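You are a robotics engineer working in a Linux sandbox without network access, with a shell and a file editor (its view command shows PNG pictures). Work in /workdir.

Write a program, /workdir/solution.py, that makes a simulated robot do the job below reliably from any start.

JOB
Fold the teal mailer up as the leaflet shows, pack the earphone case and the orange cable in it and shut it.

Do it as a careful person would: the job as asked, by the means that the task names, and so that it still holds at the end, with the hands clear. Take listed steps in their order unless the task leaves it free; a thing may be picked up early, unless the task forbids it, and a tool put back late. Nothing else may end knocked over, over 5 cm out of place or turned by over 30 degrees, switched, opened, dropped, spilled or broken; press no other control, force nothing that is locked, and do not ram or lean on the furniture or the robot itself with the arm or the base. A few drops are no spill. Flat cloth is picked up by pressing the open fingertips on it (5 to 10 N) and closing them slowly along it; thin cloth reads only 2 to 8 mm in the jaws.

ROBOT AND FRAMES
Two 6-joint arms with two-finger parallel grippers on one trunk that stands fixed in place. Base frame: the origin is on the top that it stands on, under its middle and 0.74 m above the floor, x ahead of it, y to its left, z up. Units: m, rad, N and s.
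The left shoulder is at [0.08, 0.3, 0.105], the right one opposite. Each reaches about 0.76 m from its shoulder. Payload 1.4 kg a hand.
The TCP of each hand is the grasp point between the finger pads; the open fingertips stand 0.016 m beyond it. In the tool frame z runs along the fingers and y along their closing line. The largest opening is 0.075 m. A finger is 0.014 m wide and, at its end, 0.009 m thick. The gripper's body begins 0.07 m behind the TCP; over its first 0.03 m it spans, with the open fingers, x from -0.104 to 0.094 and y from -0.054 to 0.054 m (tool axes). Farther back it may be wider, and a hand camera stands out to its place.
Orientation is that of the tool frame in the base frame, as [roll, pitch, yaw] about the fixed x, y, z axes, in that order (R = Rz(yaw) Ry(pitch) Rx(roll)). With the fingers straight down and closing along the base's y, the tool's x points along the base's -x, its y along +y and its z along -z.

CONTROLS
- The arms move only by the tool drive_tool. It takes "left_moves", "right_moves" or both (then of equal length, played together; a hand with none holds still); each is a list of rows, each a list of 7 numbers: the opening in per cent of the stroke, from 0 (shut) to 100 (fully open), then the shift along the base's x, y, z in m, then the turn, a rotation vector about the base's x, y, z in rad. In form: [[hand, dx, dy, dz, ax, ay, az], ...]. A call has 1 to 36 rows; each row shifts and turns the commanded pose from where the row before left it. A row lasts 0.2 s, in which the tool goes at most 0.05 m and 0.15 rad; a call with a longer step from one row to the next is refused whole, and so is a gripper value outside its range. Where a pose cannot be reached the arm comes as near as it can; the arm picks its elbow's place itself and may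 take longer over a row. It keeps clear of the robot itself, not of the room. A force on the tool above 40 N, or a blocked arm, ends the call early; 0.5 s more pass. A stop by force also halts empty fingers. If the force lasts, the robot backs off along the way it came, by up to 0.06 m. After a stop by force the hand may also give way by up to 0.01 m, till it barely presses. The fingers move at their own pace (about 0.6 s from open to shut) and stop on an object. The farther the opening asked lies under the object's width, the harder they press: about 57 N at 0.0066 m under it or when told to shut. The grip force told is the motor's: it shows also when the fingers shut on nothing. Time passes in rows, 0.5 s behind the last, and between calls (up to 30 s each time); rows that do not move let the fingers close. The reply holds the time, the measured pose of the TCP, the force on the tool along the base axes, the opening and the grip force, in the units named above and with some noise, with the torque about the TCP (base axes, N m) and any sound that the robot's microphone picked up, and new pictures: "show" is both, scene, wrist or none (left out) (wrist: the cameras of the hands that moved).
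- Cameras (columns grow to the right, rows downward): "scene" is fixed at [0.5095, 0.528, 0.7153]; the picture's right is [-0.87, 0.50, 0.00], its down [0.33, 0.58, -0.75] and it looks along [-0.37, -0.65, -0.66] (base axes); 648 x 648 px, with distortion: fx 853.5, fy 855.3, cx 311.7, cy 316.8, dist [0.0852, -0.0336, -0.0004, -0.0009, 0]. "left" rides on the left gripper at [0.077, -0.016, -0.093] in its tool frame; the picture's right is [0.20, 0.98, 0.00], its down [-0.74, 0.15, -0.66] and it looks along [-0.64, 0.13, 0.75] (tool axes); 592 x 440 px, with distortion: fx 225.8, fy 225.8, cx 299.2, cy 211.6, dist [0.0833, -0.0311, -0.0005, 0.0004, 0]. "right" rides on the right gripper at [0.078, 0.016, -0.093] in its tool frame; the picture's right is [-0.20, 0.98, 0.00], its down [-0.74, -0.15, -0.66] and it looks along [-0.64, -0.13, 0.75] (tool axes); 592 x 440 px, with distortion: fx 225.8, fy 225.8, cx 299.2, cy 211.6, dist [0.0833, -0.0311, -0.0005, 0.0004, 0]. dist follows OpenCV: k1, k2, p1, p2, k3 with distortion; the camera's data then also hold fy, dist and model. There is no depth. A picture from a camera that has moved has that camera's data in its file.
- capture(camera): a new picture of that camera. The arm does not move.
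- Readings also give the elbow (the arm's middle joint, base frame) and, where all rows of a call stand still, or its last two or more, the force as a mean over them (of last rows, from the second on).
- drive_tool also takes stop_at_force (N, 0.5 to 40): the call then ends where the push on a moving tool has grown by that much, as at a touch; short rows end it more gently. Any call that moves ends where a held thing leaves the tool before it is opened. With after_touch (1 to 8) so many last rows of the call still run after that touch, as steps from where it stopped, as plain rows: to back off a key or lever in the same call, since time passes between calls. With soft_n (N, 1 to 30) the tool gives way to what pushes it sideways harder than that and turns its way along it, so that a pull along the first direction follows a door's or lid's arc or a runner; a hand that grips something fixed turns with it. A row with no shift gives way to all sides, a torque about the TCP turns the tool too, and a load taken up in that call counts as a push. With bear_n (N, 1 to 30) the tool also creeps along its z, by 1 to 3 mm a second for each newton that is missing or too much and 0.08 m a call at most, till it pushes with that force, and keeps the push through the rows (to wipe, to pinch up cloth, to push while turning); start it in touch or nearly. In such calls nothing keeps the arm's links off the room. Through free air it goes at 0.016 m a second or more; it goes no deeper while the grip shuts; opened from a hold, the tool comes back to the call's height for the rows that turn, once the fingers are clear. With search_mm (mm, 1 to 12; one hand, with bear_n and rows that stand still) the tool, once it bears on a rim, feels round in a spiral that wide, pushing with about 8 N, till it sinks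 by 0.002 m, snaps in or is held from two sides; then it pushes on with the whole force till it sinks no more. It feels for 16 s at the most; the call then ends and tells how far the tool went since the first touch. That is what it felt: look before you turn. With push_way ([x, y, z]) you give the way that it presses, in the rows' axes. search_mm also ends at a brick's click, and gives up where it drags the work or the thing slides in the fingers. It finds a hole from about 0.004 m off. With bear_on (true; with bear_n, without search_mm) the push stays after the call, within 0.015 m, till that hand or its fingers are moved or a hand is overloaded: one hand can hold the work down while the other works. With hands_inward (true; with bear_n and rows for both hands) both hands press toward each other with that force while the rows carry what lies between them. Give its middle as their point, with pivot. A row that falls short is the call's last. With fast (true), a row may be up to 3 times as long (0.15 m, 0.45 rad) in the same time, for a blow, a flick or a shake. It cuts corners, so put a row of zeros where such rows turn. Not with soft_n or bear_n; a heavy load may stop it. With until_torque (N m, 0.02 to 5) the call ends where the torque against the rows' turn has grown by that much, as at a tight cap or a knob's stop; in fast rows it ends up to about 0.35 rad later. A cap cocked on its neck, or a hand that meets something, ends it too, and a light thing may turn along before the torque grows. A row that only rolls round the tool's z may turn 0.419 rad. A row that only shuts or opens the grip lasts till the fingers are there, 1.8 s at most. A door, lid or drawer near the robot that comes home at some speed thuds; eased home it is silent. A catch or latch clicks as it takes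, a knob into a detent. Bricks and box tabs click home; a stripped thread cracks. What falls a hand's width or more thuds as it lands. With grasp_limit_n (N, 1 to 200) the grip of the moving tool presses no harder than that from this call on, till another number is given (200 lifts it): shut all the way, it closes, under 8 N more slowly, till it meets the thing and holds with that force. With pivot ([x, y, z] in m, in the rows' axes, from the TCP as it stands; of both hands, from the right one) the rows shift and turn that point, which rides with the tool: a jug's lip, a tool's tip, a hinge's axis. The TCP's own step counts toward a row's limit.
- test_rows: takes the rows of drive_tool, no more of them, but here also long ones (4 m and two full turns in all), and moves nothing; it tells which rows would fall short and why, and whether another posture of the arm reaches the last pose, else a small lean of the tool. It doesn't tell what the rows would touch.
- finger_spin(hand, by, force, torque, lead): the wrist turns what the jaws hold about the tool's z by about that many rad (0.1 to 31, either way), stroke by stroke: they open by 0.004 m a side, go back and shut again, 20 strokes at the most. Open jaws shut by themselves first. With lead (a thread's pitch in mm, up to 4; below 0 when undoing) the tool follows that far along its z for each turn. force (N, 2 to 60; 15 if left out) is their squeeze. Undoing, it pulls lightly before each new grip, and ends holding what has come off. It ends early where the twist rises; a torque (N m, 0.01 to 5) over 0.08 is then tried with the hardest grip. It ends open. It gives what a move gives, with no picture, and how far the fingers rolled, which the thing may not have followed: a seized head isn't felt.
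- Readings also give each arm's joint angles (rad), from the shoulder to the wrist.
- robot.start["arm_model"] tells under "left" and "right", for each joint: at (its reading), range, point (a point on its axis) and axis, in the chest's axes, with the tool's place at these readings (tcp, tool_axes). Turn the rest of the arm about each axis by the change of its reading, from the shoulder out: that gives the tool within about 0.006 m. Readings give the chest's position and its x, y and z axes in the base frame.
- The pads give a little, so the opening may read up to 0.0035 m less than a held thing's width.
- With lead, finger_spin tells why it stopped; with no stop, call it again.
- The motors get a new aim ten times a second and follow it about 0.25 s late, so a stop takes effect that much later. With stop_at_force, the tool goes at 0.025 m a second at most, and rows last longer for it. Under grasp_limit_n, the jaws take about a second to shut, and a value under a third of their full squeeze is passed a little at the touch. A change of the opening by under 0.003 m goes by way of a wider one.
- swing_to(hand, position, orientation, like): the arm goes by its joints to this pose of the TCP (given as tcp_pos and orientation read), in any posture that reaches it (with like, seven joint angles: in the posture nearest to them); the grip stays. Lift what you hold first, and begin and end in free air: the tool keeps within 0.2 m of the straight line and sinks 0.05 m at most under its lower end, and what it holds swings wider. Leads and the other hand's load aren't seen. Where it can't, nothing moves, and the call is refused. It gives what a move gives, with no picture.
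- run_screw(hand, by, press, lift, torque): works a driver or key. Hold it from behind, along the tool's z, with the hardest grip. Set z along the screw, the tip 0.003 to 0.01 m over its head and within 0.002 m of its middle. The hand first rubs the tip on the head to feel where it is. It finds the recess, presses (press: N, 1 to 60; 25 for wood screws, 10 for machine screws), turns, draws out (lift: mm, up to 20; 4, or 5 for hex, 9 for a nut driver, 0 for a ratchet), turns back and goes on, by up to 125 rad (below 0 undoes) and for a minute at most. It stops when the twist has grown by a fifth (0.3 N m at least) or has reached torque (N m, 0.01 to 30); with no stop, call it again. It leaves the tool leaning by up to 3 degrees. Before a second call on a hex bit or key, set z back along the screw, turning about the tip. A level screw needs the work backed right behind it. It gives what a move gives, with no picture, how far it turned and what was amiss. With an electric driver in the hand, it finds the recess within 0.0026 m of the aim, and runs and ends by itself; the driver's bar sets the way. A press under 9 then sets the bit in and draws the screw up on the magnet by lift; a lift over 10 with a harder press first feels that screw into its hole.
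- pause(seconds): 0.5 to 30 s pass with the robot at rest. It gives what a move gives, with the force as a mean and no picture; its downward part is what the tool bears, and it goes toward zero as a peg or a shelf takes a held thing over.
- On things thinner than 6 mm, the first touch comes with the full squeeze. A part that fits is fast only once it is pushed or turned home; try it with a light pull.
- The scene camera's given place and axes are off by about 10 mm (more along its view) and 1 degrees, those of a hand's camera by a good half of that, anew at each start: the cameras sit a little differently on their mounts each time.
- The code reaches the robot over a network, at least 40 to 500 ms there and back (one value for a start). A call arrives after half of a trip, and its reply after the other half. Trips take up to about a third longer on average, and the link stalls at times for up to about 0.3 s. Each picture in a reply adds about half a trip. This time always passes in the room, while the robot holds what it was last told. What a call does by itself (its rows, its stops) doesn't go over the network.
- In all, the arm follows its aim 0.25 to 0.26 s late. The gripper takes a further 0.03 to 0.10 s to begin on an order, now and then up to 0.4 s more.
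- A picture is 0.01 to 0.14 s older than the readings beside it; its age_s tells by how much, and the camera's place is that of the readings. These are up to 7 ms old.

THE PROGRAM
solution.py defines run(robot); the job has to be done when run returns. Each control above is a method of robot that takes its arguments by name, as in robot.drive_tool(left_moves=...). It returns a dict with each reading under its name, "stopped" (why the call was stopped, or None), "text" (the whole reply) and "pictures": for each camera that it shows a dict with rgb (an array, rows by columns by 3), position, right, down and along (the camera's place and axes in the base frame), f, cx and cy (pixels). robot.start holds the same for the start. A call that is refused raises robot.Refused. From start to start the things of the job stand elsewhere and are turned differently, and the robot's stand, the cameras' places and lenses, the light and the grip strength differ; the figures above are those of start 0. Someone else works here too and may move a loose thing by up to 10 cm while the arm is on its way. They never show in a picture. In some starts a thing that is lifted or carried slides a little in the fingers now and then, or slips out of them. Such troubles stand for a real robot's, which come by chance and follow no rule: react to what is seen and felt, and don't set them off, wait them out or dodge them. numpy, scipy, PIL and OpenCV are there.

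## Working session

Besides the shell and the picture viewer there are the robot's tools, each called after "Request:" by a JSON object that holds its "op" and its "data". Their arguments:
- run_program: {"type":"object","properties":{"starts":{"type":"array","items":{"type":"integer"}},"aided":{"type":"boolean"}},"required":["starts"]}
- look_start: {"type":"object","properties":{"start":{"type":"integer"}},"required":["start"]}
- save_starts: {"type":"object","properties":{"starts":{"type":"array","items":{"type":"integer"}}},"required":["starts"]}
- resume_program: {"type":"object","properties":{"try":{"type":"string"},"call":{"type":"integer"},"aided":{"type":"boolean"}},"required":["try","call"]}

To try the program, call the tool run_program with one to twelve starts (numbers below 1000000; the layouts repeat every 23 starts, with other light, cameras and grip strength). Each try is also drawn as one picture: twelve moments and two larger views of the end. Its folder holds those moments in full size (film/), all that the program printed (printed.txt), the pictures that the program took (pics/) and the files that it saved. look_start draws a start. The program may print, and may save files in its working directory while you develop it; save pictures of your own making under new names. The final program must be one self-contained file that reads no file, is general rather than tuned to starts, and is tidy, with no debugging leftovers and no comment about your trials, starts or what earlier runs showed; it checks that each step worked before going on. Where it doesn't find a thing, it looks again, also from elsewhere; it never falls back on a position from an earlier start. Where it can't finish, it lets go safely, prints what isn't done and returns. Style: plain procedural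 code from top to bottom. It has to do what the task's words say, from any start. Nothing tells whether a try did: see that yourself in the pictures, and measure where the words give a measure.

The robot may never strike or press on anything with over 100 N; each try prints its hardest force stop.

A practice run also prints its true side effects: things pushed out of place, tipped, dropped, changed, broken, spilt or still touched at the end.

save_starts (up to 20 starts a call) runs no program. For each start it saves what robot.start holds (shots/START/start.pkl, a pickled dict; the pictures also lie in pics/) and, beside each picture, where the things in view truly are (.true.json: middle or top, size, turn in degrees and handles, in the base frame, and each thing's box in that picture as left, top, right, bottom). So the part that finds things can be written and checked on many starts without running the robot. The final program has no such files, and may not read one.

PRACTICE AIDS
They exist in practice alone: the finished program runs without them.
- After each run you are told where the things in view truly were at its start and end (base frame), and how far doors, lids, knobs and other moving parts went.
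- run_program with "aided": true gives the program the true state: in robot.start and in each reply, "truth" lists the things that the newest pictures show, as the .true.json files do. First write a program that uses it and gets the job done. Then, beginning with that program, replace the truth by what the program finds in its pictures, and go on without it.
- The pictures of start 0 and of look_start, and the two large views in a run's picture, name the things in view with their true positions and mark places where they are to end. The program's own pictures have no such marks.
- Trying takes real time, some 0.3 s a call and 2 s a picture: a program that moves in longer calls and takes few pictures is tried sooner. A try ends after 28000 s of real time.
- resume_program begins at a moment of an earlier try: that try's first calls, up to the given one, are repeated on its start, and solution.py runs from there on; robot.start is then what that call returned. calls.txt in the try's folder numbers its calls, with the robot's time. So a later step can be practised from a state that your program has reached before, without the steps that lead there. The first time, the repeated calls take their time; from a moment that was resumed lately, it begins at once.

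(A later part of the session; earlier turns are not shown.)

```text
truly, at the start (base frame, m): teal mailer middle [0.192, -0.151, 0.002], turned 69.0 degrees; earphone case middle [0.161, 0.177, 0.01], turned 73.0 degrees; teal mailer inside top [0.188, -0.15, 0.003], turned 69.0 degrees; orange cable middle [0.213, -0.431, 0.009], turned -179.0 degrees; yellow cloth middle [0.181, -0.615, 0.006]; teal mailer left inner wall middle [0.123, -0.333, 0.002], turned to 0.0 degrees (shut 90.0, open 0.0); teal mailer left wall top middle [0.135, -0.301, 0.002], turned to 0.0 degrees (shut 90.0, open 0.0); teal mailer left front ear middle [0.232, -0.29, 0.002], turned to -0.0 degrees (shut 90.0, open 0.0); teal mailer left outer wall middle [0.148, -0.268, 0.002], turned to -0.0 degrees (shut 90.0, open 0.0); blue towel middle [-0.093, -0.617, 0.01]; teal mailer right inner wall middle [0.261, 0.03, 0.002], turned to 0.0 degrees (shut 90.0, open 0.0); teal mailer left back ear middle [0.07, -0.228, 0.002], turned to 0.0 degrees (shut 90.0, open 0.0); teal mailer right wall top middle [0.249, -0.002, 0.002], turned to 0.0 degrees (shut 90.0, open 0.0); teal mailer front wall middle [0.274, -0.183, 0.002], turned to 0.0 degrees (shut 90.0, open 0.0); teal mailer right outer wall middle [0.237, -0.035, 0.002], turned to -0.0 degrees (shut 90.0, open 0.0); teal mailer right front ear middle [0.314, -0.075, 0.002], turned to -0.0 degrees (shut 90.0, open 0.0)
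truly, at the end (base frame, m): teal mailer middle [0.276, 0.072, 0.002], turned 91.0 degrees; earphone case middle [0.233, 0.305, 0.01], turned 102.0 degrees; teal mailer inside top [0.272, 0.072, 0.003], turned 91.0 degrees; orange cable middle [0.213, -0.431, 0.009], turned -179.0 degrees; teal mailer right lid wing middle [0.206, 0.175, 0.119], turned to -0.1 degrees (shut 90.0, open 0.0); teal mailer right wall top middle [0.274, 0.162, 0.065], turned to 85.9 degrees (shut 90.0, open 0.0); teal mailer right outer wall middle [0.273, 0.165, 0.033], turned to 89.5 degrees (shut 90.0, open 0.0); teal mailer right inner wall middle [0.274, 0.158, 0.034], turned to 93.4 degrees (shut 90.0, open 0.0); teal mailer right front ear middle [0.308, 0.163, 0.034], turned to 89.4 degrees (shut 90.0, open 0.0); teal mailer left wall top middle [0.279, -0.061, 0.054], turned to 42.1 degrees (shut 90.0, open 0.0); teal mailer left lid wing middle [0.211, -0.035, 0.119], turned to -1.0 degrees (shut 90.0, open 0.0); teal mailer lid middle [0.209, 0.07, 0.119], turned to -0.5 degrees (shut 90.0, open 0.0); teal mailer tuck flap middle [0.202, 0.07, 0.201], turned to 0.1 degrees (shut 90.0, open 0.0); teal mailer left inner wall middle [0.278, -0.031, 0.064], turned to 74.0 degrees (shut 90.0, open 0.0); teal mailer left outer wall middle [0.278, -0.041, 0.026], turned to 51.0 degrees (shut 90.0, open 0.0); teal mailer back wall middle [0.217, 0.07, 0.033], turned to 85.3 degrees (shut 90.0, open 0.0)
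truly, parts that move: teal mailer left inner wall turns from 90 (shut) to 0 (open) degrees: 0 at the start, 0 to 131.6 on the way, 74 at the end; teal mailer left wall top turns from 90 (shut) to 0 (open) degrees: 0 at the start, -20.7 to 92.6 on the way, 42.1 at the end; teal mailer left front ear turns from 90 (shut) to 0 (open) degrees: -0 at the start, -35.7 to 165.8 on the way, 86 at the end; teal mailer left outer wall turns from 90 (shut) to 0 (open) degrees: -0 at the start, -0 to 91.2 on the way, 51 at the end; teal mailer right inner wall turns from 90 (shut) to 0 (open) degrees: 0 at the start, 0 to 110.6 on the way, 93.4 at the end; teal mailer left back ear turns from 90 (shut) to 0 (open) degrees: 0 at the start, -68.1 to 169.7 on the way, 89.2 at the end; teal mailer right wall top turns from 90 (shut) to 0 (open) degrees: 0 at the start, 0 to 98 on the way, 85.9 at the end; teal mailer front wall turns from 90 (shut) to 0 (open) degrees: 0 at the start, -2.3 to 149.9 on the way, 84.1 at the end

start 111: the program ran to its end; ended at 1066 s after 616 calls; force stops 1, the hardest at 40 N; side effects: none; picture: runs/101_start111/film.png
truly, at the start (base frame, m): teal mailer middle [0.257, -0.153, 0.002], turned 69.0 degrees; earphone case middle [0.131, 0.174, 0.01], turned 73.0 degrees; teal mailer inside top [0.253, -0.152, 0.003], turned 69.0 degrees; orange cable middle [0.136, -0.447, 0.009], turned -179.0 degrees; teal mailer left front ear middle [0.298, -0.292, 0.002], turned to -0.0 degrees (shut 90.0, open 0.0); teal mailer front wall middle [0.339, -0.184, 0.002], turned to 0.0 degrees (shut 90.0, open 0.0); teal mailer left outer wall middle [0.213, -0.27, 0.002], turned to -0.0 degrees (shut 90.0, open 0.0); teal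 mailer left wall top middle [0.201, -0.303, 0.002], turned to 0.0 degrees (shut 90.0, open 0.0); teal mailer left inner wall middle [0.189, -0.335, 0.002], turned to 0.0 degrees (shut 90.0, open 0.0); teal mailer right front ear middle [0.379, -0.076, 0.002], turned to -0.0 degrees (shut 90.0, open 0.0); teal mailer right inner wall middle [0.325, 0.028, 0.002], turned to 0.0 degrees (shut 90.0, open 0.0); teal mailer left back ear middle [0.135, -0.23, 0.002], turned to 0.0 degrees (shut 90.0, open 0.0); teal mailer right outer wall middle [0.301, -0.036, 0.002], turned to -0.0 degrees (shut 90.0, open 0.0); teal mailer back wall middle [0.174, -0.122, 0.002], turned to -0.0 degrees (shut 90.0, open 0.0); teal mailer right wall top middle [0.313, -0.004, 0.002], turned to 0.0 degrees (shut 90.0, open 0.0); teal mailer right back ear middle [0.216, -0.015, 0.002], turned to 0.0 degrees (shut 90.0, open 0.0)
truly, at the end (base frame, m): teal mailer middle [0.315, 0.01, 0.002], turned 79.0 degrees; earphone case middle [0.24, 0.311, 0.01], turned 101.0 degrees; teal mailer inside top [0.311, 0.01, 0.003], turned 79.0 degrees; orange cable middle [0.136, -0.447, 0.009], turned -179.0 degrees; teal mailer right lid wing middle [0.282, 0.124, 0.12], turned to 0.1 degrees (shut 90.0, open 0.0); teal mailer left wall top middle [0.288, -0.125, 0.051], turned to 18.8 degrees (shut 90.0, open 0.0); teal mailer left inner wall middle [0.293, -0.102, 0.073], turned to 77.1 degrees (shut 90.0, open 0.0); teal mailer left lid wing middle [0.239, -0.083, 0.12], turned to -1.6 degrees (shut 90.0, open 0.0); teal mailer left outer wall middle [0.292, -0.103, 0.025], turned to 47.4 degrees (shut 90.0, open 0.0); teal mailer right wall top middle [0.333, 0.098, 0.065], turned to 83.2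 degrees (shut 90.0, open 0.0); teal mailer left front ear middle [0.331, -0.082, 0.033], turned to 96.6 degrees (shut 90.0, open 0.0); teal mailer right outer wall middle [0.333, 0.101, 0.033], turned to 89.6 degrees (shut 90.0, open 0.0); teal mailer right inner wall middle [0.332, 0.094, 0.034], turned to 96.1 degrees (shut 90.0, open 0.0); teal mailer left back ear middle [0.267, -0.072, 0.031], turned to 91.3 degrees (shut 90.0, open 0.0); teal mailer right front ear middle [0.366, 0.091, 0.033], turned to 89.5 degrees (shut 90.0, open 0.0); teal mailer lid middle [0.261, 0.02, 0.119], turned to -1.1 degrees (shut 90.0, open 0.0)
truly, parts that move: teal mailer left front ear turns from 90 (shut) to 0 (open) degrees: -0 at the start, -36.8 to 166.8 on the way, 96.6 at the end; teal mailer front wall turns from 90 (shut) to 0 (open) degrees: 0 at the start, -1.6 to 150.2 on the way, 86.1 at the end; teal mailer left outer wall turns from 90 (shut) to 0 (open) degrees: -0 at the start, -0.1 to 91 on the way, 47.4 at the end; teal mailer left wall top turns from 90 (shut) to 0 (open) degrees: 0 at the start, -15.3 to 97.4 on the way, 18.8 at the end; teal mailer left inner wall turns from 90 (shut) to 0 (open) degrees: 0 at the start, -0.1 to 128.4 on the way, 77.1 at the end; teal mailer right front ear turns from 90 (shut) to 0 (open) degrees: -0 at the start, -41.5 to 161.3 on the way, 89.5 at the end; teal mailer right inner wall turns from 90 (shut) to 0 (open) degrees: 0 at the start, 0 to 110.3 on the way, 96.1 at the end; teal mailer left back ear turns from 90 (shut) to 0 (open) degrees: 0 at the start, -57.1 to 168.2 on the way, 91.3 at the end

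start 112: the program ran to its end; ended at 841 s after 479 calls; force stops 0; side effects: none; picture: runs/101_start112/film.png
truly, at the start (base frame, m): teal mailer middle [0.191, -0.044, 0.002], turned 64.0 degrees; earphone case middle [0.157, 0.198, 0.01], turned 109.0 degrees; teal mailer inside top [0.187, -0.043, 0.003], turned 64.0 degrees; orange cable middle [0.184, -0.409, 0.009], turned 170.0 degrees; yellow cloth middle [0.181, -0.615, 0.006]; teal mailer right inner wall middle [0.275, 0.131, 0.002], turned to 0.0 degrees (shut 90.0, open 0.0); teal mailer right wall top middle [0.26, 0.1, 0.002], turned to 0.0 degrees (shut 90.0, open 0.0); teal mailer right outer wall middle [0.245, 0.068, 0.002], turned to -0.0 degrees (shut 90.0, open 0.0); teal mailer right front ear middle [0.319, 0.022, 0.002], turned to -0.0 degrees (shut 90.0, open 0.0); blue towel middle [-0.093, -0.617, 0.01]; teal mailer right back ear middle [0.163, 0.097, 0.002], turned to 0.0 degrees (shut 90.0, open 0.0); teal mailer left inner wall middle [0.107, -0.219, 0.002], turned to 0.0 degrees (shut 90.0, open 0.0); teal mailer left front ear middle [0.219, -0.186, 0.002], turned to -0.0 degrees (shut 90.0, open 0.0); teal mailer left wall top middle [0.122, -0.188, 0.002], turned to 0.0 degrees (shut 90.0, open 0.0); teal mailer right lid wing middle [0.079, 0.126, 0.002], turned to 0.0 degrees (shut 90.0, open 0.0); teal mailer left outer wall middle [0.137, -0.157, 0.002], turned to -0.0 degrees (shut 90.0, open 0.0)
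truly, at the end (base frame, m): teal mailer right wall top middle [0.288, 0.104, 0.065], turned to 87.2 degrees (shut 90.0, open 0.0); teal mailer right outer wall middle [0.288, 0.108, 0.033], turned to 89.5 degrees (shut 90.0, open 0.0); teal mailer right inner wall middle [0.288, 0.1, 0.034], turned to 92.1 degrees (shut 90.0, open 0.0); teal mailer right front ear middle [0.323, 0.105, 0.034], turned to 89.6 degrees (shut 90.0, open 0.0); teal mailer right lid wing middle [0.282, 0.091, 0.039], turned to 103.1 degrees (shut 90.0, open 0.0); teal mailer left wall top middle [0.293, -0.076, 0.065], turned to 84.3 degrees (shut 90.0, open 0.0); teal mailer left outer wall middle [0.293, -0.079, 0.033], turned to 89.5 degrees (shut 90.0, open 0.0); teal mailer left inner wall middle [0.293, -0.072, 0.034], turned to 95.0 degrees (shut 90.0, open 0.0); teal mailer left front ear middle [0.328, -0.075, 0.034], turned to 89.4 degrees (shut 90.0, open 0.0); teal mailer lid middle [0.285, 0.014, 0.062], turned to 95.9 degrees (shut 90.0, open 0.0); teal mailer back wall middle [0.232, 0.012, 0.033], turned to 86.4 degrees (shut 90.0, open 0.0); teal mailer tuck flap middle [0.342, 0.015, 0.032], turned to 83.0 degrees (shut 90.0, open 0.0); teal mailer front wall middle [0.35, 0.016, 0.033], turned to 83.7 degrees (shut 90.0, open 0.0); yellow cloth middle [0.181, -0.615, 0.006]
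truly, parts that move: teal mailer right inner wall turns from 90 (shut) to 0 (open) degrees: 0 at the start, 0 to 110.3 on the way, 92.1 at the end; teal mailer right wall top turns from 90 (shut) to 0 (open) degrees: 0 at the start, 0 to 98.3 on the way, 87.2 at the end; teal mailer right outer wall turns from 90 (shut) to 0 (open) degrees: -0 at the start, -0.1 to 90.8 on the way, 89.5 at the end; teal mailer right front ear turns from 90 (shut) to 0 (open) degrees: -0 at the start, -41.4 to 159.9 on the way, 89.6 at the end; teal mailer right back ear turns from 90 (shut) to 0 (open) degrees: 0 at the start, -71.5 to 172 on the way, 89.5 at the end; teal mailer left inner wall turns from 90 (shut) to 0 (open) degrees: 0 at the start, 0 to 112.9 on the way, 95 at the end; teal mailer left front ear turns from 90 (shut) to 0 (open) degrees: -0 at the start, -37.8 to 161.3 on the way, 89.4 at the end; teal mailer left wall top turns from 90 (shut) to 0 (open) degrees: 0 at the start, 0 to 91.4 on the way, 84.3 at the end

start 113: the program ran to its end; ended at 830 s after 485 calls; force stops 0; side effects: none; picture: runs/101_start113/film.png
truly, at the start (base frame, m): teal mailer middle [0.245, -0.119, 0.002], turned 109.0 degrees; earphone case middle [0.174, 0.173, 0.01], turned 111.0 degrees; teal mailer inside top [0.242, -0.121, 0.003], turned 109.0 degrees; orange cable middle [0.136, -0.423, 0.009], turned 153.0 degrees; yellow cloth middle [0.181, -0.615, 0.006]; blue towel middle [-0.093, -0.617, 0.01]; teal mailer left lid wing middle [0.116, -0.277, 0.002], turned to 0.0 degrees (shut 90.0, open 0.0); teal mailer right front ear middle [0.289, 0.018, 0.002], turned to -0.0 degrees (shut 90.0, open 0.0); teal mailer right inner wall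 middle [0.181, 0.064, 0.002], turned to 0.0 degrees (shut 90.0, open 0.0); teal mailer right wall top middle [0.192, 0.031, 0.002], turned to 0.0 degrees (shut 90.0, open 0.0); teal mailer left back ear middle [0.202, -0.257, 0.002], turned to 0.0 degrees (shut 90.0, open 0.0); teal mailer right outer wall middle [0.204, -0.001, 0.002], turned to -0.0 degrees (shut 90.0, open 0.0); teal mailer left inner wall middle [0.31, -0.302, 0.002], turned to 0.0 degrees (shut 90.0, open 0.0); teal mailer tuck flap middle [0.003, -0.205, 0.002], turned to -0.0 degrees (shut 90.0, open 0.0); teal mailer left wall top middle [0.299, -0.27, 0.002], turned to 0.0 degrees (shut 90.0, open 0.0); teal mailer lid middle [0.081, -0.177, 0.002], turned to -0.0 degrees (shut 90.0, open 0.0)
truly, at the end (base frame, m): teal mailer right wall top middle [0.301, 0.093, 0.065], turned to 86.6 degrees (shut 90.0, open 0.0); teal mailer right outer wall middle [0.3, 0.096, 0.033], turned to 89.5 degrees (shut 90.0, open 0.0); teal mailer left wall top middle [0.31, -0.087, 0.065], turned to 83.4 degrees (shut 90.0, open 0.0); teal mailer right inner wall middle [0.301, 0.089, 0.034], turned to 92.7 degrees (shut 90.0, open 0.0); teal mailer right front ear middle [0.336, 0.095, 0.034], turned to 89.6 degrees (shut 90.0, open 0.0); teal mailer right lid wing middle [0.296, 0.079, 0.039], turned to 103.1 degrees (shut 90.0, open 0.0); teal mailer left outer wall middle [0.311, -0.09, 0.033], turned to 89.6 degrees (shut 90.0, open 0.0); teal mailer left inner wall middle [0.31, -0.083, 0.034], turned to 95.9 degrees (shut 90.0, open 0.0); teal mailer left front ear middle [0.345, -0.085, 0.034], turned to 89.5 degrees (shut 90.0, open 0.0); teal mailer lid middle [0.301, 0.003, 0.062], turned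 to 95.1 degrees (shut 90.0, open 0.0); teal mailer back wall middle [0.248, 0.0, 0.033], turned to 87.3 degrees (shut 90.0, open 0.0); teal mailer tuck flap middle [0.357, 0.006, 0.032], turned to 83.9 degrees (shut 90.0, open 0.0); teal mailer front wall middle [0.365, 0.006, 0.033], turned to 83.6 degrees (shut 90.0, open 0.0); yellow cloth middle [0.181, -0.615, 0.006]
truly, parts that move: teal mailer left lid wing turns from 90 (shut) to 0 (open) degrees: 0 at the start, -1.4 to 172 on the way, 103.2 at the end; teal mailer right front ear turns from 90 (shut) to 0 (open) degrees: -0 at the start, -31.7 to 163.3 on the way, 89.6 at the end; teal mailer right inner wall turns from 90 (shut) to 0 (open) degrees: 0 at the start, 0 to 110.7 on the way, 92.7 at the end; teal mailer right wall top turns from 90 (shut) to 0 (open) degrees: 0 at the start, 0 to 97.8 on the way, 86.6 at the end; teal mailer left back ear turns from 90 (shut) to 0 (open) degrees: 0 at the start, -70.8 to 172 on the way, 89.5 at the end; teal mailer right outer wall turns from 90 (shut) to 0 (open) degrees: -0 at the start, -0.1 to 90.7 on the way, 89.5 at the end; teal mailer left inner wall turns from 90 (shut) to 0 (open) degrees: 0 at the start, 0 to 111 on the way, 95.9 at the end; teal mailer tuck flap turns from 90 (shut) to 0 (open) degrees: -0 at the start, -0 to 115.2 on the way, 83.9 at the end

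start 114: the program ran to its end; ended at 896 s after 483 calls; force stops 0; side effects: none; picture: runs/101_start114/film.png
truly, at the start (base frame, m): teal mailer middle [0.205, -0.06, 0.002], turned 91.0 degrees; earphone case middle [0.115, 0.187, 0.01], turned 81.0 degrees; teal mailer inside top [0.201, -0.06, 0.003], turned 91.0 degrees; orange cable middle [0.161, -0.43, 0.009], turned 148.0 degrees; yellow cloth middle [0.181, -0.615, 0.006]; blue towel middle [-0.093, -0.617, 0.01]; teal mailer right inner wall middle [0.201, 0.134, 0.002], turned to 0.0 degrees (shut 90.0, open 0.0); teal mailer right front ear middle [0.289, 0.057, 0.002], turned to -0.0 degrees (shut 90.0, open 0.0); teal mailer right outer wall middle [0.202, 0.065, 0.002], turned to -0.0 degrees (shut 90.0, open 0.0); teal mailer front wall middle [0.292, -0.058, 0.002], turned to 0.0 degrees (shut 90.0, open 0.0); teal mailer left inner wall middle [0.209, -0.254, 0.002], turned to 0.0 degrees (shut 90.0, open 0.0)
truly, at the end (base frame, m): teal mailer right wall top middle [0.304, 0.094, 0.065], turned to 86.0 degrees (shut 90.0, open 0.0); teal mailer right outer wall middle [0.304, 0.097, 0.033], turned to 89.5 degrees (shut 90.0, open 0.0); teal mailer left wall top middle [0.314, -0.087, 0.065], turned to 85.1 degrees (shut 90.0, open 0.0); teal mailer right inner wall middle [0.305, 0.09, 0.034], turned to 93.3 degrees (shut 90.0, open 0.0); teal mailer right front ear middle [0.339, 0.095, 0.034], turned to 89.7 degrees (shut 90.0, open 0.0); teal mailer right lid wing middle [0.3, 0.08, 0.039], turned to 103.0 degrees (shut 90.0, open 0.0); teal mailer left outer wall middle [0.315, -0.09, 0.033], turned to 89.5 degrees (shut 90.0, open 0.0); teal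 mailer left inner wall middle [0.314, -0.083, 0.034], turned to 94.2 degrees (shut 90.0, open 0.0); teal mailer left front ear middle [0.349, -0.085, 0.034], turned to 89.6 degrees (shut 90.0, open 0.0); teal mailer lid middle [0.305, 0.003, 0.062], turned to 95.2 degrees (shut 90.0, open 0.0); teal mailer back wall middle [0.251, 0.0, 0.033], turned to 87.2 degrees (shut 90.0, open 0.0); teal mailer tuck flap middle [0.361, 0.006, 0.032], turned to 83.8 degrees (shut 90.0, open 0.0); teal mailer front wall middle [0.369, 0.007, 0.033], turned to 83.6 degrees (shut 90.0, open 0.0); yellow cloth middle [0.181, -0.615, 0.006]
truly, parts that move: teal mailer right inner wall turns from 90 (shut) to 0 (open) degrees: 0 at the start, 0 to 110.5 on the way, 93.3 at the end; teal mailer right front ear turns from 90 (shut) to 0 (open) degrees: -0 at the start, -43 to 159.2 on the way, 89.7 at the end; teal mailer right outer wall turns from 90 (shut) to 0 (open) degrees: -0 at the start, -0.1 to 90.8 on the way, 89.5 at the end; teal mailer front wall turns from 90 (shut) to 0 (open) degrees: 0 at the start, -1.7 to 150.5 on the way, 83.6 at the end; teal mailer left inner wall turns from 90 (shut) to 0 (open) degrees: 0 at the start, 0 to 110.6 on the way, 94.2 at the end; teal mailer left wall top turns from 90 (shut) to 0 (open) degrees: 0 at the start, 0 to 91.1 on the way, 85.1 at the end; teal mailer left outer wall turns from 90 (shut) to 0 (open) degrees: -0 at the start, -0 to 91.2 on the way, 89.5 at the end; teal mailer left front ear turns from 90 (shut) to 0 (open) degrees: -0 at the start, -36.7 to 166.4 on the way, 89.6 at the end

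start 132: the program ran to its end; ended at 401 s after 209 calls; force stops 0; side effects: none; picture: runs/101_start132/film.png
truly, at the start (base frame, m): teal mailer middle [0.151, -0.102, 0.002], turned 113.0 degrees; earphone case middle [0.151, 0.207, 0.01], turned 90.0 degrees; teal mailer inside top [0.147, -0.103, 0.003], turned 113.0 degrees; orange cable middle [0.187, -0.385, 0.009], turned 162.0 degrees; yellow cloth middle [0.131, -0.615, 0.006]; blue towel middle [-0.143, -0.617, 0.01]; teal mailer right front ear middle [0.185, 0.038, 0.002], turned to -0.0 degrees (shut 90.0, open 0.0); teal mailer left inner wall middle [0.228, -0.28, 0.002], turned to 0.0 degrees (shut 90.0, open 0.0); teal mailer left wall top middle [0.214, -0.249, 0.002], turned to 0.0 degrees (shut 90.0, open 0.0); teal mailer right inner wall middle [0.074, 0.076, 0.002], turned to 0.0 degrees (shut 90.0, open 0.0); teal mailer right wall top middle [0.087, 0.045, 0.002], turned to 0.0 degrees (shut 90.0, open 0.0); teal mailer left lid wing middle [0.032, -0.268, 0.002], turned to 0.0 degrees (shut 90.0, open 0.0); teal mailer left back ear middle [0.117, -0.242, 0.002], turned to 0.0 degrees (shut 90.0, open 0.0); teal mailer front wall middle [0.231, -0.067, 0.002], turned to 0.0 degrees (shut 90.0, open 0.0); teal mailer right outer wall middle [0.101, 0.013, 0.002], turned to -0.0 degrees (shut 90.0, open 0.0); teal mailer left outer wall middle [0.2, -0.217, 0.002], turned to -0.0 degrees (shut 90.0, open 0.0)
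truly, at the end (base frame, m): teal mailer middle [0.308, 0.135, 0.002], turned 94.0 degrees; earphone case middle [0.216, 0.309, 0.01], turned 92.0 degrees; teal mailer inside top [0.304, 0.134, 0.003], turned 94.0 degrees; orange cable middle [0.187, -0.385, 0.009], turned 162.0 degrees; teal mailer right inner wall middle [0.295, 0.328, 0.002], turned to -0.0 degrees (shut 90.0, open 0.0); teal mailer right wall top middle [0.297, 0.294, 0.002], turned to -0.0 degrees (shut 90.0, open 0.0); teal mailer right outer wall middle [0.3, 0.259, 0.002], turned to 0.1 degrees (shut 90.0, open 0.0); teal mailer right back ear middle [0.214, 0.243, 0.002], turned to 0.3 degrees (shut 90.0, open 0.0); teal mailer right front ear middle [0.387, 0.255, 0.0], turned to -1.0 degrees (shut 90.0, open 0.0); teal mailer right lid wing middle [0.127, 0.228, 0.002], turned to 0.7 degrees (shut 90.0, open 0.0); teal mailer left inner wall middle [0.322, -0.059, 0.002], turned to -0.0 degrees (shut 90.0, open 0.0); teal mailer back wall middle [0.22, 0.129, 0.002], turned to -0.0 degrees (shut 90.0, open 0.0); teal mailer left wall top middle [0.319, -0.025, 0.002], turned to -0.0 degrees (shut 90.0, open 0.0); teal mailer lid middle [0.134, 0.123, 0.002], turned to 0.3 degrees (shut 90.0, open 0.0); teal mailer front wall middle [0.396, 0.141, 0.001], turned to -1.5 degrees (shut 90.0, open 0.0); teal mailer left back ear middle [0.23, 0.014, 0.002], turned to 0.1 degrees (shut 90.0, open 0.0)
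truly, parts that move: teal mailer right front ear turns from 90 (shut) to 0 (open) degrees: -0 at the start, -4.9 to -0 on the way, -1 at the end; teal mailer left inner wall turns from 90 (shut) to 0 (open) degrees: 0 at the start, 0 to 0 on the way, -0 at the end; teal mailer left wall top turns from 90 (shut) to 0 (open) degrees: 0 at the start, 0 to 0 on the way, -0 at the end; teal mailer right inner wall turns from 90 (shut) to 0 (open) degrees: 0 at the start, 0 to 0 on the way, -0 at the end; teal mailer right wall top turns from 90 (shut) to 0 (open) degrees: 0 at the start, 0 to 0 on the way, -0 at the end; teal mailer left lid wing turns from 90 (shut) to 0 (open) degrees: 0 at the start, 0 to 36.3 on the way, 36.3 at the end; teal mailer left back ear turns from 90 (shut) to 0 (open) degrees: 0 at the start, 0 to 0.1 on the way, 0.1 at the end; teal mailer front wall turns from 90 (shut) to 0 (open) degrees: 0 at the start, -3.7 to 0 on the way, -1.5 at the end
```

```bash
cd /workdir && ls src dev && wc -l src/*.py && ls runs | tail -15 && cat dev/pl.sh dev/pr.sh
```

```text
dev:
chk.py
clear.py
col.pkl
col2.pkl
coll.pkl
crop.py
dry.py
e1.py
e2.py
e3.py
e4.py
e5.py
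e6.py
e7.py
e8.py
e9.py
ed.py
ev.py
feas.py
fitcol.py
fitcol2.py
fitcol3.py
geo.py
geo0.py
lib.py
m.py
mk.py
mk.sh
off.py
p1.py
p10.py
p2.py
p3.py
p4.py
p5.py
p6.py
p7.py
p8.py
p9.py
pl.sh
pr.sh
rect.py
sheet.py
shim.py
spheres.pkl
tl.py
top.py
truth.py
v0.py
x1.py
x2.py

src:
a_core.py
b_vision.py
c_find.py
d_steps.py
e_close.py
y_run.py
  348 src/a_core.py
  274 src/b_vision.py
  100 src/c_find.py
  625 src/d_steps.py
  233 src/e_close.py
   56 src/y_run.py
 1636 total
100_start97
100_start98
100_start99
101_start104
101_start105
101_start106
101_start107
101_start108
101_start109
101_start110
101_start111
101_start112
101_start113
101_start114
101_start132
#!/bin/bash
/workdir/dev/pr.sh "$@" | sed -E 's/ (C[lr]|E[BF][lr]|I[lr]|O[lr])=[0-9]+//g'
#!/bin/bash
# pr.sh run [from] [to]
d=$(ls -d /workdir/runs/${1}* | sort -V | tail -1); echo $d
grep -v '^ *$' $d/printed.txt | awk "/== ${2}/{p=1} /== ${3:-XX}/{p=0} p" | sed 's/latch_side/la/; s/stopped in row//; s/; the commanded.*//' | cut -c1-${W:-170}
```

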